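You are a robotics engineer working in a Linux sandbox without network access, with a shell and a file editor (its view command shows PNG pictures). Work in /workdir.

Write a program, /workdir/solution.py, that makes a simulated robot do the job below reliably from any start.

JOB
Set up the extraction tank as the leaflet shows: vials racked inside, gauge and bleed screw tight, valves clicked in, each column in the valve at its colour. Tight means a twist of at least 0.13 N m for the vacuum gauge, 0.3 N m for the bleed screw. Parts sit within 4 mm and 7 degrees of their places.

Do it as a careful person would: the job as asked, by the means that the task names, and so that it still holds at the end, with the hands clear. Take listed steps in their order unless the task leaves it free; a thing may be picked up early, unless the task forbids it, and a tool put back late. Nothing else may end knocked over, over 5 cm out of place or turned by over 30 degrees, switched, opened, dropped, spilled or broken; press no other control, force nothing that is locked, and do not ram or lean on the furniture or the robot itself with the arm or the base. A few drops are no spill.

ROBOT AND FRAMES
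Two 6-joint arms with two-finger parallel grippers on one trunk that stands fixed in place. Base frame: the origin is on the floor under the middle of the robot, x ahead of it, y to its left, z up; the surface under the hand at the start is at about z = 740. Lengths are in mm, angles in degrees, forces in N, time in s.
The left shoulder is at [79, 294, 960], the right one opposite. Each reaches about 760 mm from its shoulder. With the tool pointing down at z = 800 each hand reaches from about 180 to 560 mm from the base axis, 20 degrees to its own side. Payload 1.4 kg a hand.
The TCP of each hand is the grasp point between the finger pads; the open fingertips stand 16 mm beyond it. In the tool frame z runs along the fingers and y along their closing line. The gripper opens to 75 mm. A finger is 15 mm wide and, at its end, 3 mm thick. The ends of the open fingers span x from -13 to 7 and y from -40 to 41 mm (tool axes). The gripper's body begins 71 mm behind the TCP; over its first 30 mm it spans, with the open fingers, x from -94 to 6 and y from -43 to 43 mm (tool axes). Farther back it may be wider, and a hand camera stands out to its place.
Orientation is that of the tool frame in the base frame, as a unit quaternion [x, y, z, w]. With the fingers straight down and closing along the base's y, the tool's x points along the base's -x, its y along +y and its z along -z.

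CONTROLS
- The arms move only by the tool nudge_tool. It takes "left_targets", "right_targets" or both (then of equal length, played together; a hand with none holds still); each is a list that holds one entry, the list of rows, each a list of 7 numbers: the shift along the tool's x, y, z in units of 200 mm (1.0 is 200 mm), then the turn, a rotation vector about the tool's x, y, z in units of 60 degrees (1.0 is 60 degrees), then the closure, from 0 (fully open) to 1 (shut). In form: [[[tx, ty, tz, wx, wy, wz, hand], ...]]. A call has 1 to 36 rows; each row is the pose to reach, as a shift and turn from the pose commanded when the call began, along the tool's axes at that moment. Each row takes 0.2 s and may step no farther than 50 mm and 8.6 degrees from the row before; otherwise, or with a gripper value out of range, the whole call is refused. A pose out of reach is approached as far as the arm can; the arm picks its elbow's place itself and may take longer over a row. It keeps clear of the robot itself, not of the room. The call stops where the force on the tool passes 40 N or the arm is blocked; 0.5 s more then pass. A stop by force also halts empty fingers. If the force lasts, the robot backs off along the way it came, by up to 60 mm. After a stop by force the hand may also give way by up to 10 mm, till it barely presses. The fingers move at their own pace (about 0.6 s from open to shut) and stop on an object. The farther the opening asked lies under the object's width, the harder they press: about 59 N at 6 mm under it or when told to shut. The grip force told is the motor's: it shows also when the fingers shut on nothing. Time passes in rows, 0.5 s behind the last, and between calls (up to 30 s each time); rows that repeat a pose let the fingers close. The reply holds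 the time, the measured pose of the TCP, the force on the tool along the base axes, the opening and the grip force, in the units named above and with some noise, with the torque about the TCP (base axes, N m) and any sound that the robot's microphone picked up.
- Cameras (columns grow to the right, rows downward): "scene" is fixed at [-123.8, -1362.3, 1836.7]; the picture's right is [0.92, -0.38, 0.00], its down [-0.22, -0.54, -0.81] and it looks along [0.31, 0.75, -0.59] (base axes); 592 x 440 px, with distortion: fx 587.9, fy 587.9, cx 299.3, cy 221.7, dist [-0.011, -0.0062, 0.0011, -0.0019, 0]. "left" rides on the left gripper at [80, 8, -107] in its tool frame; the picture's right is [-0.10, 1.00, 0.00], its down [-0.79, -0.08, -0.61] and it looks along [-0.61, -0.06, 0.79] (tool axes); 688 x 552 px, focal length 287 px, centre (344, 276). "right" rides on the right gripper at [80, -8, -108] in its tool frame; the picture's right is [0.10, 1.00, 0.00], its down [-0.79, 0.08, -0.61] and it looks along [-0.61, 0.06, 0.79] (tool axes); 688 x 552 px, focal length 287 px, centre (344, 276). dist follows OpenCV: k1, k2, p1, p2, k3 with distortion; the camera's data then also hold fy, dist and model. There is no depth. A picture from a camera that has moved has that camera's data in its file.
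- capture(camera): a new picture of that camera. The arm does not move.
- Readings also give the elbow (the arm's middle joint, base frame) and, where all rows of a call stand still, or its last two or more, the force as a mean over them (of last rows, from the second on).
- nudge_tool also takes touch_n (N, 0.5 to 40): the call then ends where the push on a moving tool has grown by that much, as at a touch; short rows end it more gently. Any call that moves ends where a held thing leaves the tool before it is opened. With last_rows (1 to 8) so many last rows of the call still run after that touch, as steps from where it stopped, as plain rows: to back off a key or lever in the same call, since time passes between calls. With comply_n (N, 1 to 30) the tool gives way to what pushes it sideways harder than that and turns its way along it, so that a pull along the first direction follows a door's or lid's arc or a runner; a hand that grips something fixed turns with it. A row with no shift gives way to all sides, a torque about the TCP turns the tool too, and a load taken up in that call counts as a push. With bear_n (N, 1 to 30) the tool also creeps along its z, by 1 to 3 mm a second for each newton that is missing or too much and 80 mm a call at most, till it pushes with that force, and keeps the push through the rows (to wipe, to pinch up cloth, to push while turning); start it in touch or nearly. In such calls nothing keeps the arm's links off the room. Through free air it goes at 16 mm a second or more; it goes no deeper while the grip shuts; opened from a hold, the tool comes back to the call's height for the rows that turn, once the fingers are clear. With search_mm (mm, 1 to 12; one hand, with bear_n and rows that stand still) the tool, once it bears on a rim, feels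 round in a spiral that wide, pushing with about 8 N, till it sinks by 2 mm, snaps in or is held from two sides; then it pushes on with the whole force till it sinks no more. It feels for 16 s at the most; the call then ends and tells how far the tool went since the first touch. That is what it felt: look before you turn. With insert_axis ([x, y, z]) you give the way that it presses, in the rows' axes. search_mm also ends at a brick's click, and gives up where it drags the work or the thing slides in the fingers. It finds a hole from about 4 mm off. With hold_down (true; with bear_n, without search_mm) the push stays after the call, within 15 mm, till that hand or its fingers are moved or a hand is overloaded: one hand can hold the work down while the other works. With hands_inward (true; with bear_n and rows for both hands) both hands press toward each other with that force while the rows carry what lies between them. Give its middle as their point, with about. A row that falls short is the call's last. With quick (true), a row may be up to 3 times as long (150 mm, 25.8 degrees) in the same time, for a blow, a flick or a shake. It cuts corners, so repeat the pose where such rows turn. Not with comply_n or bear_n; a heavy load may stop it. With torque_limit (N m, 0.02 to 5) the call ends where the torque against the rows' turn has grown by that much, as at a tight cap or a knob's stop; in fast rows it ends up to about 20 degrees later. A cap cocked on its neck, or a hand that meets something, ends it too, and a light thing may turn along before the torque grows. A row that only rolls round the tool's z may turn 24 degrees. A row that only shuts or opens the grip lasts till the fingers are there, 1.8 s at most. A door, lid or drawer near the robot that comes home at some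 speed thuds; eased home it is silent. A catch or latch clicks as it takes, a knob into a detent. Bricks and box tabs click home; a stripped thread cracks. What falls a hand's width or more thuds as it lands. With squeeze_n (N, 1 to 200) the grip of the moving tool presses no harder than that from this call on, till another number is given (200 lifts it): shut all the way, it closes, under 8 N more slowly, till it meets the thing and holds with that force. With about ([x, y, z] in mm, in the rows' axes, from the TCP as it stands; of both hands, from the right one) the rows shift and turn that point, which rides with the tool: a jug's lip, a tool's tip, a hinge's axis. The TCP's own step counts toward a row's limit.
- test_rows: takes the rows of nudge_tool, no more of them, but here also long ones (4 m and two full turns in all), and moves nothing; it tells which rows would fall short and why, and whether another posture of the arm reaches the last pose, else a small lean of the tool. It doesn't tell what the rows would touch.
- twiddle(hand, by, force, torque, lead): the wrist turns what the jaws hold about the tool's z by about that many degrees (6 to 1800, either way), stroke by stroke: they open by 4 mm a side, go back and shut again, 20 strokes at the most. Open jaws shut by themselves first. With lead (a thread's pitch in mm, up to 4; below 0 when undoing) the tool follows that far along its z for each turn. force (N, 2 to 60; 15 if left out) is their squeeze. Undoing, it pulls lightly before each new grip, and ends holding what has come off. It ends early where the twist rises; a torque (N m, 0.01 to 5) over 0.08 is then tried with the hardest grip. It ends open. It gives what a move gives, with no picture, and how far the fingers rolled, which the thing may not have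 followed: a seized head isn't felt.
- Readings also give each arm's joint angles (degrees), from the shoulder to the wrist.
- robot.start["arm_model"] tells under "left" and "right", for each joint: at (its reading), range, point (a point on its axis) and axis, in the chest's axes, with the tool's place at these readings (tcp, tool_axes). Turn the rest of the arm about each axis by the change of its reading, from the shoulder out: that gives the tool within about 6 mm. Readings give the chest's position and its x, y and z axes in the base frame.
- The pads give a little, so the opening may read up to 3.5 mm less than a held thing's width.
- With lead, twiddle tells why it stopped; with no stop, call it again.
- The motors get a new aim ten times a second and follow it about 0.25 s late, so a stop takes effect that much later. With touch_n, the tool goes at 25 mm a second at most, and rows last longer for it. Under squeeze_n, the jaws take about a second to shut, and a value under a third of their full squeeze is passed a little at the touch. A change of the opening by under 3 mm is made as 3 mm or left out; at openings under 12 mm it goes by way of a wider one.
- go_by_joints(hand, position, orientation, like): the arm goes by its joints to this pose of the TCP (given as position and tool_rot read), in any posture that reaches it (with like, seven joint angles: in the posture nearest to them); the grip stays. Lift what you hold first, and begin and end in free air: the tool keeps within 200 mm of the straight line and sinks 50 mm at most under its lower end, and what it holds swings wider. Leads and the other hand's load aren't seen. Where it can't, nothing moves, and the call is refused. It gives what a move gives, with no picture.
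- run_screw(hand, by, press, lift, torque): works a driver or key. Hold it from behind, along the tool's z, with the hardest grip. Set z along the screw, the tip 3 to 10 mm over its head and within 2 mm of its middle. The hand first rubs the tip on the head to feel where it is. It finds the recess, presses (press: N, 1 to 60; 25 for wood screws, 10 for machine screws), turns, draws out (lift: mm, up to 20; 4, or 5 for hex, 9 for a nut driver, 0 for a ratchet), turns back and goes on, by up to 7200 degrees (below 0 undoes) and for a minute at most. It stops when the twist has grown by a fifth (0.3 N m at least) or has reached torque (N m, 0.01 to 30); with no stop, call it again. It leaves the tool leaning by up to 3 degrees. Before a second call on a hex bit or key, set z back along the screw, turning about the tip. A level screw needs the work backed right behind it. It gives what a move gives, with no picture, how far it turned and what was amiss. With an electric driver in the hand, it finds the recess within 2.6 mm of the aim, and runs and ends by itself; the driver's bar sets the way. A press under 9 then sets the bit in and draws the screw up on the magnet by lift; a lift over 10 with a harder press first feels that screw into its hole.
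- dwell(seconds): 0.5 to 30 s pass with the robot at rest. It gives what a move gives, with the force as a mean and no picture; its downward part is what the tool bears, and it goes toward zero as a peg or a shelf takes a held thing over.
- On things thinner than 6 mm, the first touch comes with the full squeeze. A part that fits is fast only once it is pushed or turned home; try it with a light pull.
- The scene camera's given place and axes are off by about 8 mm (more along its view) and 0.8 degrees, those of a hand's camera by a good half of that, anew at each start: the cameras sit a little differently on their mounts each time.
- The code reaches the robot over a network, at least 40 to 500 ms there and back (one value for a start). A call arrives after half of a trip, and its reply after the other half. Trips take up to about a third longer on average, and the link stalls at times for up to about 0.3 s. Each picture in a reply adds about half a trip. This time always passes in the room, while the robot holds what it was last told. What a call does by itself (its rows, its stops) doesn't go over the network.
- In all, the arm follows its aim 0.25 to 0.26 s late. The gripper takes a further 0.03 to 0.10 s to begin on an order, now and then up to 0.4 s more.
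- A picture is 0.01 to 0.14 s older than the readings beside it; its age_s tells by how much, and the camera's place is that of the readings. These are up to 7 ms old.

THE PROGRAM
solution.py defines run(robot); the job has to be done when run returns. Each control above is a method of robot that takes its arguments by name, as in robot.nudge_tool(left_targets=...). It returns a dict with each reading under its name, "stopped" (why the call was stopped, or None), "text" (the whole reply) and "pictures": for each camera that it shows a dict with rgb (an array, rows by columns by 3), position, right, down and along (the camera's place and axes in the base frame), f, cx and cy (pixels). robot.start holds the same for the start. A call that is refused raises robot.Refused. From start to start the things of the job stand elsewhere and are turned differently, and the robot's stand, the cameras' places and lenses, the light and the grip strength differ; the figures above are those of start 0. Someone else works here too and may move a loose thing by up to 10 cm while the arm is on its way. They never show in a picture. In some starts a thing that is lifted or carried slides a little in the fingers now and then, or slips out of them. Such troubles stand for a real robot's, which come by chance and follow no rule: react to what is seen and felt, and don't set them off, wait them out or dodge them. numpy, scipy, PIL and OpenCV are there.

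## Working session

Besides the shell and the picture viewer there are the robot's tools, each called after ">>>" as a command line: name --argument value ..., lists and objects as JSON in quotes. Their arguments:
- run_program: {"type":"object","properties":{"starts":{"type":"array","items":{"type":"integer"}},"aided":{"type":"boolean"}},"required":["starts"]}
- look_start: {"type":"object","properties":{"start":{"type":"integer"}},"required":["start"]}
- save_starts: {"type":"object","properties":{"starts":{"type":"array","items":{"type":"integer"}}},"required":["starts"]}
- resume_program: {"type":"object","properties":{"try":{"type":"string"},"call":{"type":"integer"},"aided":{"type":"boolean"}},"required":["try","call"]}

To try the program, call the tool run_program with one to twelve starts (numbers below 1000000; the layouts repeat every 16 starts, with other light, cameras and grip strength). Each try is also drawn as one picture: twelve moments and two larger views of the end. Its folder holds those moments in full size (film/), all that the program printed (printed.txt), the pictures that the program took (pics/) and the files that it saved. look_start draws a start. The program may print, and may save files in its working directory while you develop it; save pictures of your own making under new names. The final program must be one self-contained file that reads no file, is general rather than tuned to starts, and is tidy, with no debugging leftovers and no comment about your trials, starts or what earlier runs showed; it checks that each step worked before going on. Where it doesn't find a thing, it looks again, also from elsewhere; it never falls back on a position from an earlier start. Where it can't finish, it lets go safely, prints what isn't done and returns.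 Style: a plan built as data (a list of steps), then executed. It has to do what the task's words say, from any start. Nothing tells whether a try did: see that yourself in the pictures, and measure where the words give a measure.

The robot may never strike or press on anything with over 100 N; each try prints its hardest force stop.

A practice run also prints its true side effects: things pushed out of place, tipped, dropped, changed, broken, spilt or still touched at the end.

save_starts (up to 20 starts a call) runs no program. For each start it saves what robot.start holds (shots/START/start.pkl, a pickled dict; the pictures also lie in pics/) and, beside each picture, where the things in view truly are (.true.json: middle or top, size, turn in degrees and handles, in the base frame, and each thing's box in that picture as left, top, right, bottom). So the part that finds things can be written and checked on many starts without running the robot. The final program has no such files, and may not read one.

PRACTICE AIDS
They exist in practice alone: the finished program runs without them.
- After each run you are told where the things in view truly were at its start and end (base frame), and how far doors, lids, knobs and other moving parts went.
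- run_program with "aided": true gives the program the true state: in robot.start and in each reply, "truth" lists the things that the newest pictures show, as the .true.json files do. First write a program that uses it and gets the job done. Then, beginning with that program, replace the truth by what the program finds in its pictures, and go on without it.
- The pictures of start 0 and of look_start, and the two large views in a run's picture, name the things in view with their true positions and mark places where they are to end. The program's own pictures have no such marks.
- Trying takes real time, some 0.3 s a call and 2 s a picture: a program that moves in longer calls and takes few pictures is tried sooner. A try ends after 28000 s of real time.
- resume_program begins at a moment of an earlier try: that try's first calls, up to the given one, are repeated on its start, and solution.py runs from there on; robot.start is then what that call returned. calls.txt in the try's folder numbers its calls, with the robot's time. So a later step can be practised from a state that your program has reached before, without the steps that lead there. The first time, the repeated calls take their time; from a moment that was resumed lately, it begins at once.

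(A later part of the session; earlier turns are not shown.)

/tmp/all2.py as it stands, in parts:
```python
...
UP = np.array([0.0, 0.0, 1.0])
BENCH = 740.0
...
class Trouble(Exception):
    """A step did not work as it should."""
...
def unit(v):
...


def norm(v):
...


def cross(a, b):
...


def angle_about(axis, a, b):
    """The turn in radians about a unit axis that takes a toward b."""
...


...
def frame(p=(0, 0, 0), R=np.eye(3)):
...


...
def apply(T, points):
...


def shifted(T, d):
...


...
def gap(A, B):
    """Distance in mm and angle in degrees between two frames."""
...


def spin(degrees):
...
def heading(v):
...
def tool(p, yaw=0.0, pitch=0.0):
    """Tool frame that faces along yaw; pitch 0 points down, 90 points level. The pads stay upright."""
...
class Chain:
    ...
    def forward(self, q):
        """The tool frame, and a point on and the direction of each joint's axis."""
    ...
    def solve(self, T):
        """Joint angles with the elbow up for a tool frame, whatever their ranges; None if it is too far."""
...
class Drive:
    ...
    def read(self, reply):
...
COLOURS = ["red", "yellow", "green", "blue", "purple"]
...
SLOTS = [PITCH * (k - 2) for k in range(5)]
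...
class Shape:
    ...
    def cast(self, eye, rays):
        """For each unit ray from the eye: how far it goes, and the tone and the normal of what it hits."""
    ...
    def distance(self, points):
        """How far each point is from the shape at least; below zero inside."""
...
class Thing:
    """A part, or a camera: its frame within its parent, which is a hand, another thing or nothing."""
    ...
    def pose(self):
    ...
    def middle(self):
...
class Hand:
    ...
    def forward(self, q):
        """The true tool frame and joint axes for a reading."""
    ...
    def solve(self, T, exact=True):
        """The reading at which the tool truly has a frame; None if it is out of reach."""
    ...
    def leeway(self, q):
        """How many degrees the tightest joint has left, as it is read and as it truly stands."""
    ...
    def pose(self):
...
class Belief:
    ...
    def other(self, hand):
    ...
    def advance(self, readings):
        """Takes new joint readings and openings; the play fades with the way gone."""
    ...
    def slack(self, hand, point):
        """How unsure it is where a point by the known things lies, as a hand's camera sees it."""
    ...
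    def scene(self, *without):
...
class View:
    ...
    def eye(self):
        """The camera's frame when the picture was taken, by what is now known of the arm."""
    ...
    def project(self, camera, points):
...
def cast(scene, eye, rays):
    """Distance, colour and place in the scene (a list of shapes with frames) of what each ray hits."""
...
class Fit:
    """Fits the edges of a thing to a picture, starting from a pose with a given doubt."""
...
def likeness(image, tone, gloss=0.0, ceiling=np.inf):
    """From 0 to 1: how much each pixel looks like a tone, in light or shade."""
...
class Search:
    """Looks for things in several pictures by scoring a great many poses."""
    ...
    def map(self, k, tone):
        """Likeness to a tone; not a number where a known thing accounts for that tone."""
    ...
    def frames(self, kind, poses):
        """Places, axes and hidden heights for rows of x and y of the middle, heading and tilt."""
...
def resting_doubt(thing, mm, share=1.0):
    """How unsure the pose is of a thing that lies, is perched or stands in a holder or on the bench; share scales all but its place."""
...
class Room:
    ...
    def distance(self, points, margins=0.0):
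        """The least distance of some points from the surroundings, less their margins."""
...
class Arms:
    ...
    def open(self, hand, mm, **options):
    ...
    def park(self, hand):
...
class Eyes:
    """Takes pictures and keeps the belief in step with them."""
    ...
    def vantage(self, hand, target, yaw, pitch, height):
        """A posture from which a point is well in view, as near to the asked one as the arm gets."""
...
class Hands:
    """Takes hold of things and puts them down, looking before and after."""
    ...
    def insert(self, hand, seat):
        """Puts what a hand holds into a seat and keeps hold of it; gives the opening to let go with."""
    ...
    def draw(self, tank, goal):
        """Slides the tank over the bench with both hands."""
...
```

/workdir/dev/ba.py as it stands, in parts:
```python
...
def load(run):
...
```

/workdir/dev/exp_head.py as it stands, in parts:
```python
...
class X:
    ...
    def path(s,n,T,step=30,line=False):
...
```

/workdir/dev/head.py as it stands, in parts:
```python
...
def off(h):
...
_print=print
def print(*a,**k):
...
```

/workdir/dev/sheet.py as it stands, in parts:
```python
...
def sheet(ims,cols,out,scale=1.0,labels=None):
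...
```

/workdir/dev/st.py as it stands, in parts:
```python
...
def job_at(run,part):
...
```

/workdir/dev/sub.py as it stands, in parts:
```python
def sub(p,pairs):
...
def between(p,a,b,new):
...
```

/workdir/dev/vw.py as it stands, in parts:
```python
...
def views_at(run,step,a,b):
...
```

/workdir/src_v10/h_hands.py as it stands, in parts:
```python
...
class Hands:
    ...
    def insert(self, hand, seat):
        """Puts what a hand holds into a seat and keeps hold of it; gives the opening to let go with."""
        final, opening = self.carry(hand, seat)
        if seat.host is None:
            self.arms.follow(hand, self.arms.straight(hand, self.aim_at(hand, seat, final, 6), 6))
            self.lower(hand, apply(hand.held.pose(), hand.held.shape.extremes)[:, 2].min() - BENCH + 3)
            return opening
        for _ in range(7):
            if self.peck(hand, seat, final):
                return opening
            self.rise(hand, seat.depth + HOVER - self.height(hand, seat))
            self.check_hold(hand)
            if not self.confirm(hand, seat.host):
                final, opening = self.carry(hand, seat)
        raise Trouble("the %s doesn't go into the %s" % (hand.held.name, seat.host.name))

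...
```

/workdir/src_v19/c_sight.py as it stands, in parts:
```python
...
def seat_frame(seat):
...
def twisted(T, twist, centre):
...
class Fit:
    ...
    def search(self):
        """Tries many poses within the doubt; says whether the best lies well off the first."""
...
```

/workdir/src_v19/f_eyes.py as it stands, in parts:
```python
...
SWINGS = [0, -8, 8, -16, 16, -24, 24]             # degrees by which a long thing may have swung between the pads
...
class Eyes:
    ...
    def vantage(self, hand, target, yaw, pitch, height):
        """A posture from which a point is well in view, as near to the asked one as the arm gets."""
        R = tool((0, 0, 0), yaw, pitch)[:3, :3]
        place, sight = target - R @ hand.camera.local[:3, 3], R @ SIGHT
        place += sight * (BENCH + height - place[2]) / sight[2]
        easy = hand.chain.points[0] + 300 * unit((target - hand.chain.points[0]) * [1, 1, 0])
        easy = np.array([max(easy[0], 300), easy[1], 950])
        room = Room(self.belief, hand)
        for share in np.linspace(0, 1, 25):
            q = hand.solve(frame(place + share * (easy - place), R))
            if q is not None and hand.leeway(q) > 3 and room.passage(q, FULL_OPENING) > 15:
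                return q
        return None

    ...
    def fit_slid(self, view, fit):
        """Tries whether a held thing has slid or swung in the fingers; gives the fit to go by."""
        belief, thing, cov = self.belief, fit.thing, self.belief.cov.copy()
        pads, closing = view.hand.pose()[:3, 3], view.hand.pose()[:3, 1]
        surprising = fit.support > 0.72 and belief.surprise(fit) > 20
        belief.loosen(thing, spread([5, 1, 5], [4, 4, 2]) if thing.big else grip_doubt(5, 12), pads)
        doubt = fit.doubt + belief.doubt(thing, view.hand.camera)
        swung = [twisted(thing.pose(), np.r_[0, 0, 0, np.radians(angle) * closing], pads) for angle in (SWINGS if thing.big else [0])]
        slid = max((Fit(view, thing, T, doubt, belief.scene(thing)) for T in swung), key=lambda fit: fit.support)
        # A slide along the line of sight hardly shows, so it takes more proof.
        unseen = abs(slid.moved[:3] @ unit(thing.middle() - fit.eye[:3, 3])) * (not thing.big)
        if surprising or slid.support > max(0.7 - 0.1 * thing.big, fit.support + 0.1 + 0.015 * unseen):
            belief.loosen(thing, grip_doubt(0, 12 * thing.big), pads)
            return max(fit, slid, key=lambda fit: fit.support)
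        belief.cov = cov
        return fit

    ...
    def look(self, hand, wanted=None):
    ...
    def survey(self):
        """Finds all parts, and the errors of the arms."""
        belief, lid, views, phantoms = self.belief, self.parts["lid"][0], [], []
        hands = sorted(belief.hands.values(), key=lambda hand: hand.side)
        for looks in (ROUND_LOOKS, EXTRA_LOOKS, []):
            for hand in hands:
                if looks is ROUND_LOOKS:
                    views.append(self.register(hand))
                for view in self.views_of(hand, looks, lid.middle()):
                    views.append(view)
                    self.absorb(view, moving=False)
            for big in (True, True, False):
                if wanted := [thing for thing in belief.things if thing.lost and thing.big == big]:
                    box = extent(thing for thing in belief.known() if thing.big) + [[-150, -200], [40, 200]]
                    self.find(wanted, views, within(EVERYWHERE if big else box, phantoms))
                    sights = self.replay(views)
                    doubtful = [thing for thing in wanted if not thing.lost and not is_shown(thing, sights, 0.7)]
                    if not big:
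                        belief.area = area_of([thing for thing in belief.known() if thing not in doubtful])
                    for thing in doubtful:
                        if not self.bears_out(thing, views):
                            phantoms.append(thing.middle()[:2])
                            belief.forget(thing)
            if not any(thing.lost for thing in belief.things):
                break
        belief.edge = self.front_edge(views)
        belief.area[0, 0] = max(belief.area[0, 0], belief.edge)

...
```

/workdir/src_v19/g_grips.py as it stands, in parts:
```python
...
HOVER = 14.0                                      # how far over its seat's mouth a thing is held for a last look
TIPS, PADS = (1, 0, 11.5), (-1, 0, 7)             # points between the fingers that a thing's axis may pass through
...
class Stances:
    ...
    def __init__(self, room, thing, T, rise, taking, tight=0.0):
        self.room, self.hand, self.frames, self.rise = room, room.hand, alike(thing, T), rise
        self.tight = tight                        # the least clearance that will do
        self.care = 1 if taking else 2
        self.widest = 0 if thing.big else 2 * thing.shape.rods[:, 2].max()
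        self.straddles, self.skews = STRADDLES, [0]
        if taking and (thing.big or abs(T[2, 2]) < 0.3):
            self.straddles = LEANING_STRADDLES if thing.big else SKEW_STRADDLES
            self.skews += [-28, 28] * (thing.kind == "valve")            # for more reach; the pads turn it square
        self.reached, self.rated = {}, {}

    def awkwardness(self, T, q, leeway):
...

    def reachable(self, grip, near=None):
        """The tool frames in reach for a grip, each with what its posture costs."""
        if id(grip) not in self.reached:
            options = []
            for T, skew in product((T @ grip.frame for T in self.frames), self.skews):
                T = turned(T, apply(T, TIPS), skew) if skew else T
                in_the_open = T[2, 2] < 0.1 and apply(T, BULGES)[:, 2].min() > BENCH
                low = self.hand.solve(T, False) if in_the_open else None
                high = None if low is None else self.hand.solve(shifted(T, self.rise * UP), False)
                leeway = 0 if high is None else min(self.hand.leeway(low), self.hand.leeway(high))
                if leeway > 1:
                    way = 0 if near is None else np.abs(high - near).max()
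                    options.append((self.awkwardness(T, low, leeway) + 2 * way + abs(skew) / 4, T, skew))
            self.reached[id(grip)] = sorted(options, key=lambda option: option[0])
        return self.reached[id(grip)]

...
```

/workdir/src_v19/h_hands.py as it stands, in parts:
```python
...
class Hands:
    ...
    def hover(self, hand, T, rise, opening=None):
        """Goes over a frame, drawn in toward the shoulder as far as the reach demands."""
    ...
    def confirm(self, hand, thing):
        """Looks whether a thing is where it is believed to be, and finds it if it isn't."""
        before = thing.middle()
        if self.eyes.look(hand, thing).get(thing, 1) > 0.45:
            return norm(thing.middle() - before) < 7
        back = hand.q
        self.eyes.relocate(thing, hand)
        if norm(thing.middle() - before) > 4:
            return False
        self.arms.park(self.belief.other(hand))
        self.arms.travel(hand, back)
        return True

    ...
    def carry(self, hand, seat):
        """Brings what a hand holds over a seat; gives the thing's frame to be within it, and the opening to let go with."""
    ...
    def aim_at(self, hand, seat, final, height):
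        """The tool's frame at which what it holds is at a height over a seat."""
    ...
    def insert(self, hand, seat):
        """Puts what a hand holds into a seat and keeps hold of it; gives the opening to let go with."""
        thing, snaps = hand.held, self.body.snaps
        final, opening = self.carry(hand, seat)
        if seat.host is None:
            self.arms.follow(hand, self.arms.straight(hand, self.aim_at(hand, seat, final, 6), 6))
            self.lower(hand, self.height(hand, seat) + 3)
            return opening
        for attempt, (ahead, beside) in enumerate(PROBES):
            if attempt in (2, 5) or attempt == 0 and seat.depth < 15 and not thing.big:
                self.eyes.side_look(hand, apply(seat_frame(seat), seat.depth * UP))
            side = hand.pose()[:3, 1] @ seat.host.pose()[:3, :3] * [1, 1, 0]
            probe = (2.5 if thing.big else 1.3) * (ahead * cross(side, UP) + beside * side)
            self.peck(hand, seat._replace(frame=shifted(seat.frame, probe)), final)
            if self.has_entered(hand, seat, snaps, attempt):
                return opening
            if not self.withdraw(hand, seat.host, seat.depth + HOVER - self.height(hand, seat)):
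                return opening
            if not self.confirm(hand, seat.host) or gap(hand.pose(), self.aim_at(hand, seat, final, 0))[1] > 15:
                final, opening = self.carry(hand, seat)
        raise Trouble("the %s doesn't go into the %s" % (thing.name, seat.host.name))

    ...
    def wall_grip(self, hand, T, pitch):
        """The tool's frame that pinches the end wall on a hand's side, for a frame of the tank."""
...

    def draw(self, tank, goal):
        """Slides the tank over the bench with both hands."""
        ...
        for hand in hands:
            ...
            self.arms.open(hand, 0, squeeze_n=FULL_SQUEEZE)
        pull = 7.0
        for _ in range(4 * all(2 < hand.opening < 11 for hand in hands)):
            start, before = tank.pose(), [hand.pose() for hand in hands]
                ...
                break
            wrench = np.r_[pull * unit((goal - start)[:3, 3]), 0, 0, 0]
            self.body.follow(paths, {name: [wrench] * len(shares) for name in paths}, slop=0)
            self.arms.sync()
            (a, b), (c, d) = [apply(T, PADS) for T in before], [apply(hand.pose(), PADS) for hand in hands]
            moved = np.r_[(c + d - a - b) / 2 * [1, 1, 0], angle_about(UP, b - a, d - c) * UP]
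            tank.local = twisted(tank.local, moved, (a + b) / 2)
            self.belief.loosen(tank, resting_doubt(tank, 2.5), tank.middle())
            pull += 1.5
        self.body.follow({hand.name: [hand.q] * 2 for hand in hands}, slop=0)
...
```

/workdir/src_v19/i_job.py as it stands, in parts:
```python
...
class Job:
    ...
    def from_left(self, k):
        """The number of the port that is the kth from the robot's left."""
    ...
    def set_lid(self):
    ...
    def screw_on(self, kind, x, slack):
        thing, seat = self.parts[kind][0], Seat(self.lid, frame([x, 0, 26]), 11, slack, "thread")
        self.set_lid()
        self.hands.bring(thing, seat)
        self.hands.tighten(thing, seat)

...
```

```bash
cd /workdir; export OPENBLAS_NUM_THREADS=1; cat > /tmp/v61.py <<'E'
import sys; sys.path.insert(0,'/workdir/dev')
from vw import *
from sheet import sheet
np.set_printoptions(precision=2,suppress=True,linewidth=190)
job,V=views_at('019_start61','valve 5',657,783); B=job.belief
V=[v for v in V if v.call in (662,669,673,675,779,781,783)]
S=Search(B,V); p,R,_=S.frames('valve',np.array([[232,50.5,7,90.]])); T=frame(p[0],R[0]); t=Thing('valve',None); t.local=T; ims=[];ims2=[];ims3=[]
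for v in V:
    B.advance(v.readings); f=Fit(v,t,T,resting_doubt(t,3)+B.slack(v.hand,t.middle()),B.scene()); px=v.project(v.eye(),t.middle()[None])[0][0]
    if not hasattr(f,'errors'): continue
    print(v.call,'%.2f %.0f'%(f.support,f.amount),f.moved[:3],'dist %.0f'%norm(t.middle()-v.eye()[:3,3]),v.hand.grey)
    s=4;r=26;x,y=np.clip(px,r,[688-r,552-r]).astype(int)
    ims.append(rep.draw(v,[f],s)[(y-r)*s:(y+r)*s,(x-r)*s:(x+r)*s]); ims3.append(rep.draw(v,[],s)[(y-r)*s:(y+r)*s,(x-r)*s:(x+r)*s])
    ims2.append(cv2.resize(np.dstack([(likeness(v.image,'black')*255).astype(np.uint8)]*3)[y-r:y+r,x-r:x+r],None,fx=s,fy=s))
sheet(ims3+ims+ims2,len(ims),'/workdir/v/a.png')
E
python /tmp/v61.py
```

```text
662 0.22 18 [0.79 3.88 2.96] dist 605 [125.03 117.49 101.78]
669 0.53 60 [-0.23 -0.1  -0.77] dist 264 [122.92 117.91 102.98]
673 0.20 45 [ -0.05 -10.72   1.49] dist 269 [122.92 117.91 102.98]
675 0.67 60 [-0.67  0.29 -0.62] dist 263 [122.92 117.91 102.98]
779 0.36 64 [ 0.07  3.57 -0.88] dist 274 [122.92 117.91 102.98]
781 0.53 53 [-0.82  4.96 -0.67] dist 275 [122.92 117.91 102.98]
783 0.51 56 [-0.04 -0.67  0.08] dist 275 [122.92 117.91 102.98]
```

View /workdir/v/a.png

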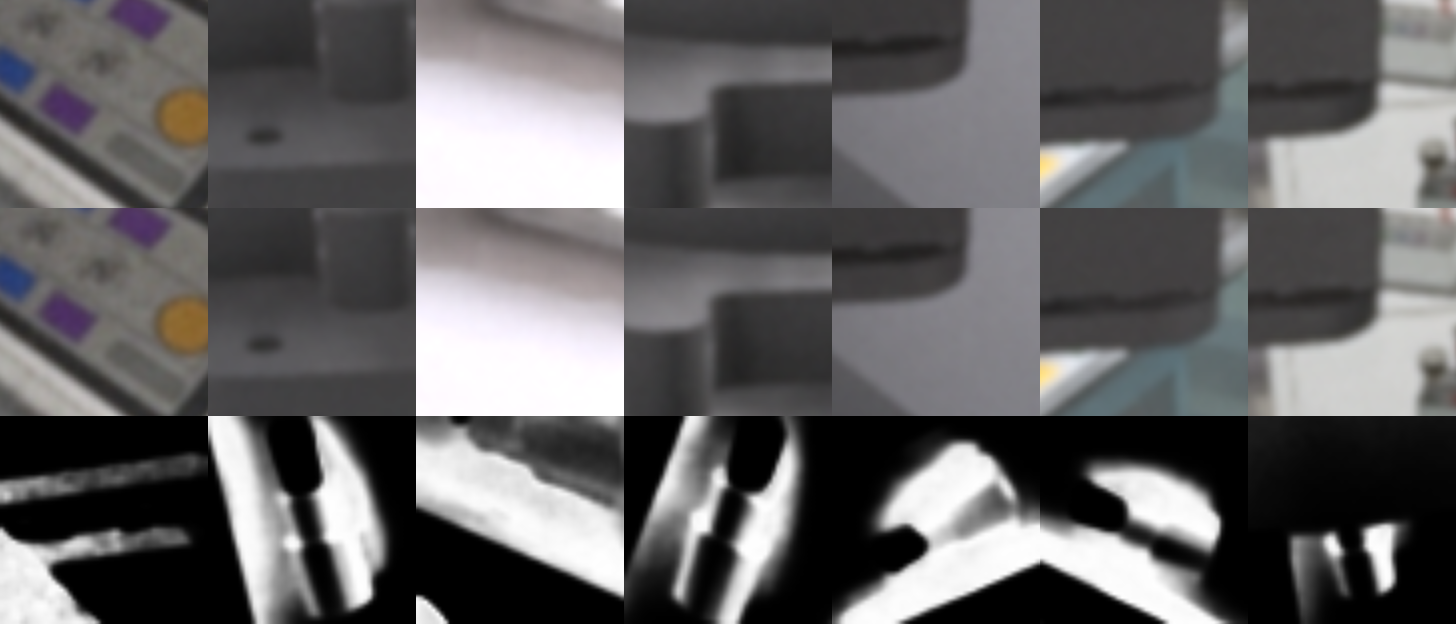

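```bash
cd /workdir; export OPENBLAS_NUM_THREADS=1; sed -i 's/rep.draw(v,\[f\],s)\[/rep.draw(v,[f],s)[::-1,::-1][/; s/rep.draw(v,\[\],s)\[/rep.draw(v,[],s)[::-1,::-1][/; s/s=4;r=26/s=5;r=24/; s/(662,669/(669/' /tmp/v61.py; python /tmp/v61.py >/dev/null
```

```text
(no output)
```

View /workdir/v/a.png

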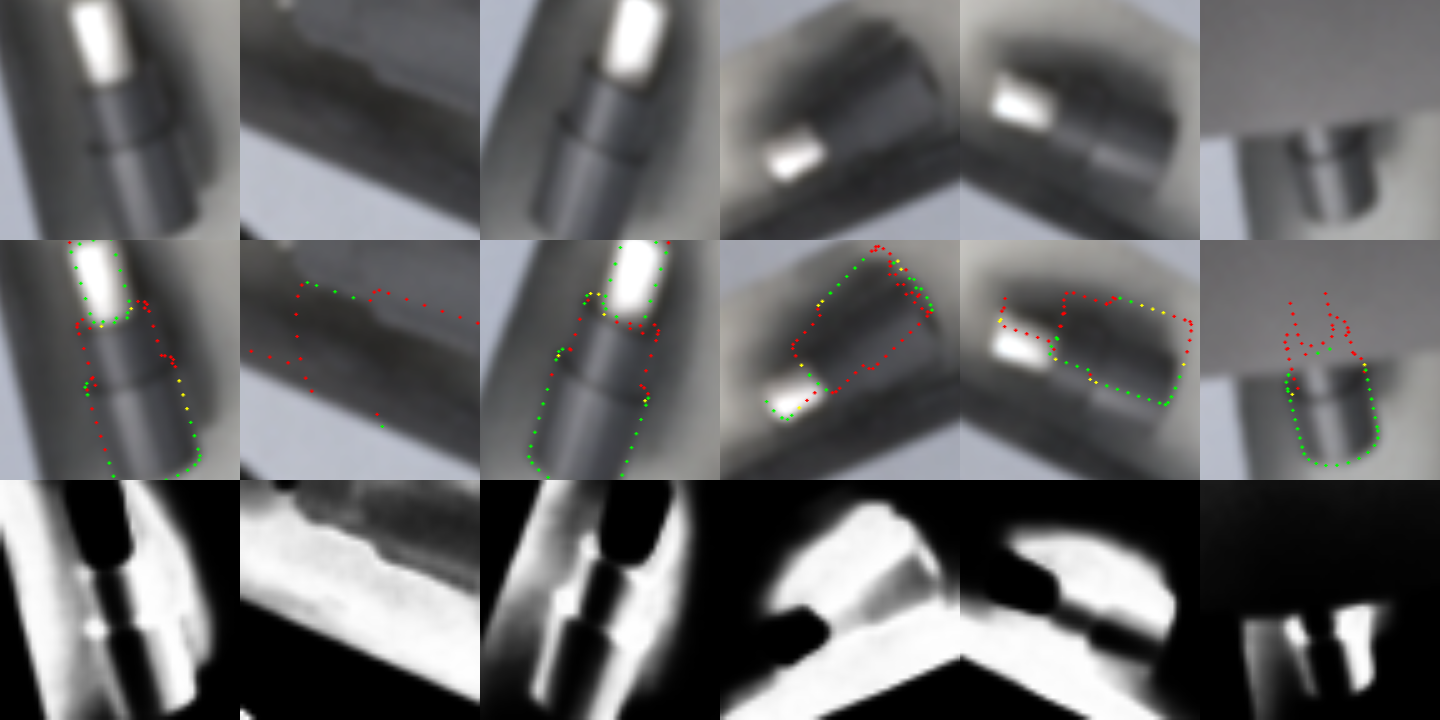

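```bash
cd /workdir; export OPENBLAS_NUM_THREADS=1; for r in runs/018_* runs/019_*; do awk -v r=$r '/STEP/{st=$4" "$5} /carry/{c=$0; n=$1} /side look/{t++; if($1==n){m++; print r, st, substr(c,13,60)}} ' $r/log.txt; done | cut -c6-120; grep -h "side look" runs/01[89]_*/log.txt | wc -l
cat > /tmp/hook.py <<'E'
def side_look(self, hand, place):
        belief, seer, foot = self.belief, self.belief.other(hand), hand.held.pose()[:3, 3]
        points, own = np.array([place + 2 * UP, foot + 3 * UP, hand.held.middle()]), unit(foot - hand.camera.pose()[:3, 3])
        scene, options = belief.scene(hand.held), []
        for yaw, pitch in product(range(-110, 31, 20), (20, 42)):
            q = self.vantage(seer, foot, seer.side * yaw, pitch, foot[2] - BENCH + 125 - pitch)
            if q is not None:
                eye = seer.forward(q)[0] @ seer.camera.local
                rays, way = unit(points - eye[:3, 3]), norm(foot - eye[:3, 3])
                hidden = cast(scene + [(seer.shape, seer.forward(q)[0])], eye[:3, 3], rays)[0] < way - 25
                _print(yaw,pitch,eye[:3,3],'%.0f'%way,hidden,rays@eye[:3,2]*100,'%.2f'%(norm(cross(own, rays[1])) * norm(rays[1, :2])))
            else: _print(yaw,pitch,None)
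        raise Trouble('x')
Eyes.side_look=side_look
Hands.recover=lambda s:sys.exit()
E
python dev/again.py 019_start60 "column 2" /tmp/hook.py | tail -22 | cut -c1-150
```

```text
018_start64 valve 2  carry (406 -88 910 y-60 p30) open 13.5 [ 3.1 -0.9 28.1] lea
018_start64 valve 3  carry (404 -124 903 y-60 p29) open 13.2 [ 1.  -3.9 27. ] le
018_start64 valve 5  carry (394 -187 897 y-14 p75) open 13.0 [ 2.   5.1 23.7] le
018_start64 column 3  carry (408 -125 955 y-75 p38) open 18.6 [ 2.2 -3.6 21.8] le
018_start65 drawing the  carry (392 -15 792 y-150 p-45) open 12.8 [-2.1  2.9 18.7] l
018_start65 valve 4  carry (411 -278 904 y-60 p55) open 13.0 [ 2.7 -2.  25. ] le
018_start66 the vacuum  carry (411 96 913 y45 p32) open 38.6 [-1.3  3.3 28.7] lean 
018_start66 valve 3  carry (405 -10 902 y-14 p64) open 13.0 [ 2.4  3.4 22.7] lea
018_start66 valve 4  carry (408 -44 904 y-210 p-35) open 12.8 [ 0.2  2.7 24.7] l
018_start66 valve 4  carry (342 179 797 y-195 p-35) open 12.8 [ 0.7  6.7 22.8] l
018_start66 valve 5  carry (402 -74 892 y-14 p62) open 13.0 [-1.6  7.4 14.9] lea
018_start66 column 2  carry (406 9 921 y-151 p-28) open 15.1 [-4.6 -6.  15.1] lea
018_start66 column 3  carry (409 -19 922 y-150 p-16) open 15.1 [-4.2 -2.  20.6] l
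018_start66 column 5  carry (410 -78 949 y-75 p32) open 18.3 [-4.3 -0.6 14.1] lea
018_start69 valve 1  carry (414 -121 898 y-0 p54) open 12.9 [ 1.3 -2.2 20.2] lea
018_start70 valve 3  carry (396 -139 895 y-165 p-46) open 13.5 [ 1.3  3.3 17.4] 
018_start70 valve 5  carry (348 65 801 y-135 p-46) open 12.9 [-2.5  3.9 21.8] le
018_start70 column 1  carry (399 -67 957 y-45 p33) open 18.1 [ 1.2 -3.9 25.9] lea
018_start70 checking the  carry (393 -107 963 y-210 p-39) open 18.9 [-5.9 -4.4 27.6] 
018_start73 valve 1  carry (390 18 895 y0 p53) open 13.2 [ 1.   2.5 22.6] lean 1
018_start73 valve 2  carry (394 -16 905 y-15 p55) open 13.0 [ 4.5 -2.4 29.6] lea
018_start73 valve 3  carry (391 -49 901 y-15 p64) open 13.0 [ 0.6 -1.1 24.3] lea
018_start73 valve 4  carry (391 -80 894 y-15 p63) open 13.0 [ 0.8  3.9 18.1] lea
018_start73 valve 5  carry (388 -124 891 y-165 p-59) open 13.0 [-3.4 -2.3 19.6] 
018_start73 column 4  carry (400 -79 946 y-89 p32) open 18.9 [-3.9 -1.7 11.7] lea
018_start73 column 5  carry (401 -115 947 y-90 p32) open 18.4 [-1.1  0.5 16. ] le
018_start74 valve 1  carry (391 -95 894 y-15 p64) open 12.9 [-0.8 -6.7 19.4] lea
018_start74 valve 2  carry (390 -124 899 y-15 p63) open 12.9 [-2.1 -0.9 21.4] le
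018_start74 column 1  carry (402 -95 959 y-45 p33) open 18.2 [ 4.7 -8.7 28.9] lea
018_start75 valve 2  carry (405 -78 900 y-15 p54) open 12.9 [-0.5  3.8 19.7] lea
018_start75 valve 4  carry (409 -151 896 y-14 p74) open 13.3 [ 2.3 -1.6 20.3] le
018_start75 column 3  carry (408 -116 936 y0 p48) open 18.4 [0.9 0.1 8.1] lean 1.
018_start83 the vacuum  carry (399 87 913 y45 p31) open 38.7 [ 0.8  2.  28.5] lean 
018_start83 valve 1  carry (398 42 900 y-136 p-16) open 13.0 [-3.6 -1.9 23.7] le
018_start83 valve 4  carry (396 -48 902 y-14 p63) open 13.0 [ 2.5  5.2 24. ] lea
018_start83 valve 5  carry (393 -82 897 y-14 p62) open 13.0 [ 0.   4.9 20.9] lea
018_start83 column 2  carry (368 -1 905 y-154 p-24) open 15.3 [-35.1 -12.9   1.1]
018_start83 column 5  carry (349 -84 949 y-76 p28) open 18.2 [-64.8   4.5  15.8] 
018_start87 valve 2  carry (419 -16 899 y-210 p-34) open 12.7 [-1.7  4.7 24.7] l
018_start87 valve 4  carry (420 -99 902 y-165 p-44) open 13.0 [ 3.2 -6.3 24.3] l
018_start87 valve 4  carry (416 -95 903 y-165 p-37) open 13.0 [ 1.8  0.  17.9] l
018_start87 valve 5  carry (416 -134 898 y-165 p-60) open 12.7 [ 0.8 -5.8 22.6] 
018_start87 column 5  carry (426 -121 957 y-75 p33) open 18.3 [ 2.7 -3.3 26.2] le
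019_start111 valve 3  carry (422 -79 898 y-209 p-38) open 12.8 [-0.9 -1.5 32.2] l
019_start111 valve 3  carry (421 -82 903 y-165 p-46) open 12.9 [ 0.1  0.8 25. ] l
019_start111 valve 4  carry (416 -110 894 y-15 p89) open 12.8 [-4.4  2.2 11.5] le
019_start111 valve 5  carry (422 -153 903 y-165 p-61) open 12.9 [-0.3 -2.2 27.5] 
019_start111 column 4  carry (419 -113 962 y-60 p30) open 18.5 [-9.4 -3.8 29.9] le
019_start111 column 5  carry (419 -146 960 y0 p49) open 18.8 [-1.6  0.9 24.8] lean
019_start51 the vacuum  carry (403 95 912 y45 p31) open 38.9 [-0.8  0.8 27.5] lean 
019_start51 valve 1  carry (404 54 899 y-135 p-17) open 12.9 [-0.4  3.1 23. ] le
019_start51 valve 4  carry (396 -43 901 y-15 p55) open 12.9 [-0.2  2.4 22.1] lea
019_start51 valve 5  carry (397 -72 901 y-13 p63) open 12.9 [ 1.7  8.4 21.8] lea
019_start51 column 2  carry (408 23 947 y-150 p-15) open 17.0 [ 4.4  6.3 25.1] le
019_start51 column 5  carry (409 -84 960 y-76 p35) open 18.1 [  5.5 -11.1  26.6] 
019_start53 valve 5  carry (409 18 793 y-150 p-38) open 12.9 [-2.9  1.2 18.5] le
019_start53 column 1  carry (426 -119 942 y-45 p34) open 16.8 [ 2.3 -2.6 27.2] le
019_start54 valve 3  carry (400 -142 899 y-165 p-38) open 13.3 [ 0.2 -2.1 22.3] 
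019_start54 valve 5  carry (303 57 798 y-120 p-44) open 13.0 [-1.4 -5.6 20.5] le
019_start54 column 1  carry (404 -70 958 y-45 p33) open 18.4 [ 0.3 -5.2 26.9] lea
019_start56 valve 3  carry (396 -83 904 y-15 p54) open 13.0 [ 3.4 -2.1 25.5] lea
019_start56 valve 4  carry (390 -112 897 y-15 p54) open 12.6 [-0.3  2.3 12.5] le
019_start56 valve 5  carry (268 111 799 y-106 p-38) open 13.0 [ 0.7 -0.2 22. ] l
019_start56 column 3  carry (405 -83 965 y-75 p33) open 18.2 [ 1.9 -4.7 32.3] lea
019_start56 column 4  carry (406 -113 955 y-75 p34) open 18.2 [ 3.  -1.7 22.1] le
019_start60 valve 4  carry (396 -178 895 y-14 p78) open 13.0 [ 4.  -6.7 24.8] le
019_start60 valve 5  carry (349 77 803 y-210 p-37) open 12.7 [ 0.4  5.7 24.7] le
019_start60 column 1  carry (400 -72 954 y-45 p33) open 18.6 [ 0.7 -5.4 20.4] lea
019_start60 column 2  carry (407 -99 957 y-90 p34) open 18.1 [ 2.7 -8.5 22.8] lea
019_start60 checking the  carry (403 -101 955 y-75 p30) open 18.2 [-1.3 -0.6 24.8] le
019_start62 valve 1  carry (413 -102 894 y-90 p27) open 13.7 [-0.8 -0.2 15.7] le
019_start62 valve 2  carry (406 -133 901 y-14 p56) open 13.0 [ 3.1  4.2 21.6] le
019_start62 column 1  carry (411 -105 960 y-45 p34) open 18.2 [ 3.7 -4.8 27.6] le
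019_start82 the vacuum  carry (408 94 911 y45 p31) open 38.6 [-2.4  2.9 25.3] lean 
019_start82 valve 4  carry (407 -51 904 y-0 p52) open 12.9 [ 2.6 -2.9 27.4] lean
019_start82 valve 5  carry (406 -77 893 y-210 p-36) open 12.9 [-1.7  2.6 20.7] l
019_start82 valve 5  carry (404 -77 901 y-210 p-37) open 12.9 [-2.   3.7 19. ] l
019_start82 valve 5  carry (340 185 811 y-195 p-36) open 12.9 [ 0.3 12.5 30.8] l
019_start82 column 1  carry (413 44 932 y-135 p-16) open 14.6 [ 1.8 -6.5 27.8] le
019_start82 column 2  carry (409 18 942 y-150 p-15) open 17.1 [-2.9  2.3 20.5] le
019_start82 column 3  carry (410 -14 927 y-150 p-16) open 15.4 [-2.   2.7 21.4] l
019_start82 column 5  carry (413 -79 952 y-75 p33) open 18.2 [ 1.4 -2.1 18.4] lea
019_start90 valve 1  carry (392 -22 908 y-15 p66) open 12.7 [ 2.5 -2.6 23.2] lea
019_start90 valve 2  carry (400 -60 891 y-150 p-35) open 12.9 [ 1.9  0.3 17.2] l
019_start90 valve 3  carry (393 -90 902 y-14 p64) open 12.9 [ 0.8 -1.7 25.4] lea
019_start90 valve 4  carry (397 -134 909 y-165 p-36) open 12.9 [-1.  -6.8 29.2] 
019_start90 valve 5  carry (396 -159 902 y-15 p56) open 12.9 [ 3.8 -1.8 23.8] le
019_start90 column 3  carry (401 -79 945 y-89 p35) open 17.9 [-3.   5.  14.6] lea
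019_start95 valve 3  carry (420 -80 898 y-15 p55) open 13.0 [-0.1 -2.6 18.6] lea
019_start95 valve 4  carry (416 -111 908 y-15 p90) open 13.2 [-4.7  0.3 28.2] le
019_start95 valve 5  carry (419 -155 896 y-165 p-48) open 12.8 [-0.7 -5.2 19.4] 
019_start95 column 3  carry (414 -78 947 y-16 p72) open 18.8 [-8.   0.  17.6] lea
019_start95 column 4  carry (428 -102 948 y-74 p33) open 18.6 [ 0.9  1.4 13.2] le
019_start95 column 5  carry (419 -154 955 y-0 p47) open 18.8 [-1.1 -6.3 20.6] lea
310
 792  1549   look l yel0.93 shift [ 0.6 -0.2  0.1] 3.6deg
 794  1560       move l [ 405.9 -100.   957.3] miss [ 1.7  0.9 -0.8] dq [-0.3 -0.2  0.6 -0.6 -0.3 -0.3] aim-q [-1.1  2.  -1.3  0.9  0.4  0.1] band [0.
 795  1560   look l yel0.95 shift [-6.4  0.7  5.1] 4.0deg
 795  1560   carry (407 -99 957 y-90 p34) open 18.1 [ 2.7 -8.5 22.8] lean 4.3
-110 20 None
-110 42 None
-90 20 None
-90 42 None
-70 20 None
-70 42 None
-50 20 None
-50 42 None
-30 20 None
-30 42 None
-10 20 None
-10 42 None
10 20 None
10 42 None
30 20 None
30 42 None
 795  1560 PRINT Trying again, since x.
Trying again, since x.
```

```bash
cd /workdir; export OPENBLAS_NUM_THREADS=1; cat > /tmp/sh.py <<'E'
import glob,re,collections,numpy as np
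D=collections.defaultdict(list); P=collections.defaultdict(list)
for f in sorted(glob.glob('runs/01[89]_*/log.txt')):
    L=open(f).read().split('\n'); kind=None
    for i,l in enumerate(L):
        m=re.search(r' (?:plan|upright) (\w+)',l)
        if m: kind=m.group(1)
        if ' carry ' in l and 'look' in L[i-1] and 'shift' in L[i-1]:
            s=re.findall(kind[:3]+r'(\d\.\d\d)',L[i-1]); k='col' if kind in('red','yellow','green','blue','purple') else kind
            D[k].append((max(map(float,s)) if s else -1,f[5:-8],l.split()[0]))
        if ' put ' in l and 'look' in L[i-1]:
            s=re.findall(kind[:3]+r'(\d\.\d\d)',L[i-1]); k='col' if kind in('red','yellow','green','blue','purple') else kind
            P[k].append((min(map(float,s)) if s else 1,f[5:-8],l.split()[0]))
for k,v in D.items():
    v.sort(); print(k,len(v),'none',sum(a[0]<0 for a in v),[a for a in v if 0<=a[0]<.66][:9],np.percentile([a[0] for a in v if a[0]>=0],[5,25,50]).round(2))
print()
for k,v in P.items():
    v.sort(); print(k,len(v),sum(a[0]<.6 for a in v),[a for a in v if a[0]<.6][:7])
E
python /tmp/sh.py; sed -n '/^def seat_frame/,/^class Hand/p' src/c_sight.py; sed -n '/^def is_in/,/^$/p' src/c_sight.py | head -20
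```

```text
rack 38 none 0 [] [0.79 0.85 0.88]
lid 63 none 0 [] [0.9  0.93 0.95]
vial 111 none 0 [] [0.83 0.89 0.91]
gauge 22 none 0 [(0.6, '018_start74', '340'), (0.63, '018_start66', '307')] [0.63 0.76 0.82]
screw 27 none 0 [(0.59, '019_start90', '398'), (0.62, '018_start65', '480'), (0.62, '019_start62', '402'), (0.64, '019_start111', '421')] [0.62 0.73 0.89]
valve 181 none 1 [(0.45, '019_start95', '631'), (0.53, '019_start90', '603'), (0.61, '018_start68', '625'), (0.62, '019_start53', '687'), (0.63, '019_start54', '592'), (0.63, '019_start82', '536'), (0.64, '018_start74', '652'), (0.64, '019_start111', '770')] [0.66 0.75 0.84]
col 108 none 0 [(0.43, '019_start54', '869'), (0.5, '018_start74', '858'), (0.52, '019_start60', '916')] [0.71 0.84 0.89]

rack 39 0 []
lid 62 0 []
vial 110 1 [(0.59, '019_start56', '195')]
gauge 22 1 [(0.57, '018_start66', '319')]
screw 22 0 []
valve 166 12 [(0.19, '019_start53', '658'), (0.27, '018_start75', '691'), (0.29, '019_start53', '591'), (0.3, '018_start65', '712'), (0.31, '018_start68', '550'), (0.35, '018_start69', '648'), (0.4, '018_start68', '598')]
col 104 2 [(0.48, '019_start54', '884'), (0.54, '019_start60', '803')]
def seat_frame(seat):
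    return seat.frame if seat.host is None else seat.host.pose() @ seat.frame


def offset_from(thing, seat):
    """How far a thing is beside and above its seat, and by how many degrees it leans.

    A long thing is measured at its worse end, a round one at its foot or where it passes the seat's mouth."""
    T, S = thing.pose(), seat_frame(seat)
    sunk = np.clip(S[2, 3] + seat.depth - T[2, 3], 0, seat.depth)
    points = np.outer([-1, 1], [thing.shape.half[0], 0, 0]) if thing.big else [sunk * UP]
    errors = apply(T, points) - apply(S, points)
    return np.linalg.norm(errors[:, :2], axis=1).max(), errors[:, 2].max(), np.degrees(np.arccos(np.clip(T[:3, 2] @ S[:3, 2], -1, 1)))


def is_in(thing, seat):
    beside, above, lean = offset_from(thing, seat)
    if seat.host is None:
        return beside < 18 and above < 8 and lean < 30
    return beside < 3.5 + (2 if thing.big else seat.depth / 30) and -5 < above < seat.slack and lean < 12


class Hand:
def is_in(thing, seat):
    beside, above, lean = offset_from(thing, seat)
    if seat.host is None:
        return beside < 18 and above < 8 and lean < 30
    return beside < 3.5 + (2 if thing.big else seat.depth / 30) and -5 < above < seat.slack and lean < 12
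```

```bash
cd /workdir; export OPENBLAS_NUM_THREADS=1; cat > /tmp/tr.py <<'E'
import sys; sys.path.insert(0,'/workdir/dev')
from st import *
job=job_at('019_start85','drawing the tank within'); B=job.belief; H=job.hands
def wg(T,end,pitch):
    left=T[:3,0]*np.sign(T[1,0]); return tool(T[:3,3]+end*126.5*left+83*UP,heading(left)-90,pitch)@frame([8,0,-7])
def wp(h,end,T):
    for p in range(15,90,5):
        Q=[h.solve(shifted(wg(T,end,p),z*UP)) for z in (0,45)]
        if all(q is not None and h.leeway(q)>5 for q in Q): return p
L,R=B.hands['left'],B.hands['right']
for y in (50,-20,-80,-140,-200,-250,-300):
    print(y,*['%d: %s/%s/%s'%(x,*[wp(h,e,frame([x,y,740],spin(-90))) or '--' for h,e in((L,1),(R,1),(R,-1))]) for x in (620,650,680,700,720,750)],sep='   ')
for yaw in (-110,-100,-90,-80,-70): print(yaw,wp(L,1,frame([660,-210,740],spin(yaw))),wp(R,-1,frame([660,-210,740],spin(yaw))))
E
python /tmp/tr.py; grep -h "vacuum tank" -o shots/0/pics/*.true.json | head -1; python - <<'E'
import sys; sys.path.insert(0,'/workdir/dev')
import pickle
for s in range(16):
    W=pickle.load(open(f'/workdir/dev/world{s}.pkl','rb')); print(s,[t[1][:2,3].round().tolist() for t in W['things'] if t[0]=='tank'],end='  ')
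E
grep -h "RELOCATED tank" runs/01[2-9]_*/log.txt | cut -c1-100; ls -d runs/01[2-9]_* | wc -l
```

```text
50   620: 25/--/35   650: 30/--/40   680: 40/--/50   700: 45/--/55   720: 50/--/60   750: 55/--/65
-20   620: 30/65/30   650: 35/75/35   680: 45/--/40   700: 50/--/45   720: 55/--/50   750: 60/--/60
-80   620: 35/50/25   650: 45/60/30   680: 50/70/40   700: 55/75/45   720: 60/--/50   750: 70/--/55
-140   620: 45/40/25   650: 50/50/30   680: 60/55/35   700: 65/60/40   720: 70/70/45   750: --/85/55
-200   620: 55/35/25   650: 65/40/30   680: 75/50/35   700: --/55/40   720: --/60/45   750: --/70/55
-250   620: 70/30/25   650: 80/35/30   680: --/45/40   700: --/50/45   720: --/55/50   750: --/60/55
-300   620: --/25/25   650: --/35/35   680: --/40/40   700: --/45/45   720: --/50/50   750: --/60/60
-110 75 25
-100 70 30
-90 70 35
-80 75 40
-70 None 45
vacuum tank
0 [[582.0, -128.0]]  1 [[611.0, -215.0]]  2 [[475.0, -16.0]]  3 [[465.0, -23.0]]  4 [[493.0, -219.0]]  5 [[657.0, -169.0]]  6 [[578.0, -130.0]]  7 [[626.0, -57.0]]  8 [[546.0, -78.0]]  9 [[594.0, -31.0]]  10 [[608.0, -83.0]]  11 [[628.0, -109.0]]  12 [[569.0, -113.0]]  13 [[484.0, -156.0]]  14 [[647.0, -168.0]]  15 [[621.0, -76.0]]   121   259   RELOCATED tank [ 470.5 -124.7  787.9] -> [ 527.8 -145.7  787.7] axis [0. 0. 1.]  None
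 131   359   RELOCATED tank [473.4 -86.1 787.5] -> [ 503.2 -161.2  787.9] axis [-0.  0.  1.]  None
  99   282   RELOCATED tank [465.4 -23.8 787.9] -> [500.7  13.4 787.6] axis [-0.  0.  1.]  None
  74   198   RELOCATED tank [ 657.4 -168.8  787.4] -> [ 680.6 -248.9  787.3] axis [-0.  0.  1.]  Non
69
```

```bash
cd /workdir; grep -n "def angle_about" -A4 src/*.py; sed -n '/^class Thing/,/^def seat_frame/p' src/c_sight.py; cat dev/sub.py; grep -n "misses" src/*.py
```

```text
src/a_motion.py:39:def angle_about(axis, a, b):
src/a_motion.py-40-    """The turn in radians about a unit axis that takes a toward b."""
src/a_motion.py-41-    return np.arctan2(axis @ cross(a, b), a @ b - (a @ axis) * (b @ axis))
src/a_motion.py-42-
src/a_motion.py-43-
class Thing:
    """A part, or a camera: its frame within its parent, which is a hand, another thing or nothing."""

    def __init__(self, kind, slot):
        self.kind, self.slot = kind, slot
        self.name = kind + " column" * (kind in COLOURS)
        self.shape = SHAPES.get(kind)
        self.local, self.parent = None, None
        self.big = self.shape is not None and self.shape.radius > 60
        self.lost = self.shape is not None
        self.misses = 0                           # how many pictures in a row have failed to show it
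        self.sunk_to = 0.0                        # the height up to which it is in a holder
        self.failed = []                          # the hands and grips that have not worked on it
        self.goal = None                          # the seat that it is bound for
        self.fast = False                         # whether a catch or a thread holds it there

    def pose(self):
        return self.local if self.parent is None else self.parent.pose() @ self.local

    def middle(self):
        return apply(self.pose(), self.shape.centre)

    def root(self):
        return self if self.parent is None else self.parent.root()

    def twists(self):
        """How the frame moves (at the base's origin) with each uncertain number."""
        J, R = np.zeros((6, UNKNOWNS)), np.eye(3)
        if self.parent is not None:
            J, R = self.parent.twists(), self.parent.pose()[:3, :3]
        J[:, self.slot] = carried(-self.pose()[:3, 3]) @ np.kron(np.eye(2), R)
        return J

    def correct(self, step):
        self.local = twisted(self.local, step, self.local[:3, 3])


# A place within a host (None: the bench). It is entered from depth mm above; a thing less than slack mm over it is in.
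# Its lock is what makes a thing fast there, if anything does: "snap" or "thread".
Seat = namedtuple("Seat", "host frame depth slack lock", defaults=(4.0, None))


def seat_frame(seat):
def sub(p,pairs):
    s=open(p).read()
    for a,b in pairs:
        assert s.count(a)==1,(p,s.count(a),a[:70])
        s=s.replace(a,b)
    open(p,'w').write(s)
def between(p,a,b,new):
    s=open(p).read(); i=s.index(a); j=s.index(b,i+1); open(p,'w').write(s[:i]+new+s[j:])
src/c_sight.py:14:        self.misses = 0                           # how many pictures in a row have failed to show it
src/c_sight.py:222:        thing.misses = 0
src/f_eyes.py:154:            thing.misses = thing.misses + 1 if share < 0.3 else 0
src/f_eyes.py:208:            if thing.misses > 1 and thing.parent is None and thing is not wanted:
src/f_eyes.py:218:        hand, thing.misses = hand or self.nearest_hand(last), 0
```

```bash
cd /workdir; cat > /tmp/p.py <<'E'
import sys; sys.path.insert(0,'/workdir/dev')
from sub import *
sub('src/f_eyes.py',[
('''        """A posture from which a point is well in view, as near to the asked one as the arm gets."""''',
 '''        """A posture from which a point is well in view: the asked one, or else one in easier reach or one farther off."""'''),
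('''        for share in np.linspace(0, 1, 25):
            q = hand.solve(frame(place + share * (easy - place), R))
''','''        for spot in (*np.linspace(place, easy, 25), *np.linspace(place, place - 150 * sight, 11)[1:]):
            q = hand.solve(frame(spot, R))
'''),
('''        swung = [twisted(thing.pose(), np.r_[0, 0, 0, np.radians(angle) * closing], pads) for angle in (SWINGS if thing.big else [0])]
        slid = max((Fit(view, thing, T, doubt, belief.scene(thing)) for T in swung), key=lambda fit: fit.support)
''','''        swings = SWINGS if thing.big else [0] if fit.support > 0.6 else 2 * np.array(SWINGS[:5])
        swung = [twisted(thing.pose(), np.r_[0, 0, 0, np.radians(angle) * closing], pads) for angle in swings]
        slid = max((Fit(view, thing, T, doubt, belief.scene(thing)) for T in swung), key=lambda fit: fit.support)
'''),
('''thing.misses + 1 if share < 0.3 else 0''','''thing.misses + 1 if share < (0.55 if isinstance(thing.parent, Hand) else 0.3) else 0'''),
])
sub('src/g_grips.py',[
('''        self.reached, self.rated = {}, {}
''','''        self.watched = not (taking or thing.big) and rise < 30 and T[2, 2] > 0.9
        self.reached, self.rated = {}, {}
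'''),
('''    def reachable(self, grip, near=None):''','''    def is_blind(self, T):
        """Whether something hides a shallow seat from the camera of a hand that hovers over a frame."""
        eye, mouth = apply(T, self.hand.camera.local[:3, 3]) + self.rise * UP, self.frames[0][:3, 3] + (self.rise - HOVER + 4) * UP
        return self.watched and self.room.distance(np.linspace(eye, mouth, 24)[:-2]) < 2

    def reachable(self, grip, near=None):'''),
('''+ 2 * way + abs(skew) / 4, T, skew))''','''+ 2 * way + abs(skew) / 4 + 2.5 * self.is_blind(T), T, skew))'''),
])
sub('src/h_hands.py',[
('''        if self.eyes.look(hand, thing).get(thing, 1) > 0.45:''','''        if self.eyes.look(hand, thing).get(thing, 1) > (0.6 if thing.kind in COLOURS and thing.parent else 0.45):'''),
('''                self.eyes.side_look(hand, apply(seat_frame(seat), seat.depth * UP))
''','''                self.eyes.side_look(hand, apply(seat_frame(seat), seat.depth * UP))
            if thing.misses > 1:
                raise Trouble("the %s has shifted in the fingers" % thing.name)
            if gap(hand.pose(), self.aim_at(hand, seat, final, 0))[1] > 15:
                final, opening = self.carry(hand, seat)
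'''),
('''            if not self.confirm(hand, seat.host) or gap(hand.pose(), self.aim_at(hand, seat, final, 0))[1] > 15:
''','''            if not self.confirm(hand, seat.host):
'''),
])
between('src/h_hands.py','    def draw(self, tank, goal):','        for hand in hands:\n            self.hover(hand, self.wall_grip','''    def wall_pitches(self, *frames):
        """The hands that reach their end walls at some frames of the tank, each with the least pitch that it needs."""
        pitches = {}
        for hand, pitch in product(self.belief.hands.values(), range(65, 10, -5)):
            postures = [hand.solve(shifted(self.wall_grip(hand, T, pitch), z * UP)) for T in frames for z in (0, 45)]
            if all(q is not None and hand.leeway(q) > 5 for q in postures):
                pitches[hand] = pitch
        return pitches

    def draw(self, tank, goal):
        """Slides the tank over the bench with both hands; a hand that alone reaches it pushes it lengthwise toward the other."""
        pitches = self.wall_pitches(tank.pose(), goal)
        hands = list(pitches)
        if not hands:
            raise Trouble("the tank is out of reach")
        if len(hands) == 1:
            goal = tank.pose() @ frame([-50 * hands[0].side * np.sign(tank.pose()[1, 0]), 0, 0])
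        for hand in self.belief.hands.values():
            self.arms.park(hand)
''')
sub('src/h_hands.py',[
('''        pull = 7.0
''','''        pull = 14.0
'''),
('''np.r_[pull * unit((goal - start)[:3, 3]), 0, 0, 0]''','''np.r_[pull / len(hands) * unit((goal - start)[:3, 3]), 0, 0, 0]'''),
('''            (a, b), (c, d) = [apply(T, PADS) for T in before], [apply(hand.pose(), PADS) for hand in hands]
            moved = np.r_[(c + d - a - b) / 2 * [1, 1, 0], angle_about(UP, b - a, d - c) * UP]
            tank.local = twisted(tank.local, moved, (a + b) / 2)
''','''            old, new = (np.array([apply(T, PADS) for T in frames]) for frames in (before, [hand.pose() for hand in hands]))
            moved = np.r_[(new - old).mean(0) * [1, 1, 0], angle_about(UP, old[-1] - old[0], new[-1] - new[0]) * UP]
            tank.local = twisted(tank.local, moved, old.mean(0))
'''),
('pull += 1.5','pull += 3'),
])
sub('src/i_job.py',[
('''        self.set_lid()
        k = self.from_left(k)
''','''        """The row is filled from its far end, so that no column is carried over another or hidden by it."""
        self.set_lid()
        k = self.from_left(len(SLOTS) - 1 - k)
'''),
])
E
python /tmp/p.py; sed -n 215,226p src/c_sight.py; cd dev; export OPENBLAS_NUM_THREADS=1; for s in {0..15}; do grep "plan \(red\|yel\|gre\|blu\|pur\)" /tmp/dry$s.txt | sed 's/.*\] \(left\|right\) \(a[-0-9]*\).*cost \([0-9.]*\) *\(STOP\)\?.*/\1 \2 \3 \4/' | tr '\n' '|' ; echo; done > /tmp/before.txt; (timeout 575 python dry.py 0 1 2 3 4 5 6 7 > /tmp/d1.txt 2>&1 & timeout 575 python dry.py 8 9 10 11 12 13 14 15 > /tmp/d2.txt 2>&1; wait); grep -v "^clock\|^==" /tmp/d1.txt /tmp/d2.txt; tail -qn2 /tmp/d1.txt /tmp/d2.txt
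```

```text
            self.reset(hand, np.diag(np.r_[np.radians([0.8, 0.8, 0.8, 2.8, 1.6, 2.2]), PLAY, 0.6 * SAG,
                                           13, 4, 4, np.radians([0.4, 0.8])] ** 2))
            self.reset(hand.camera, spread([6, 5, 7], 0.6))

    def put(self, thing, T, cov, parent=None, pivot=None):
        """Sets a pose anew; cov is about the pivot and along the parent's axes."""
        thing.local, thing.parent, thing.lost = T if parent is None else inverse(parent.pose()) @ T, parent, False
        thing.misses = 0
        self.reset(thing, 0.0)
        self.loosen(thing, cov, thing.middle() if pivot is None else pivot)

    def loosen(self, thing, cov, pivot):
== 7
clock 0 pics 0 cpu 471
== 15
clock 0 pics 0 cpu 466
```

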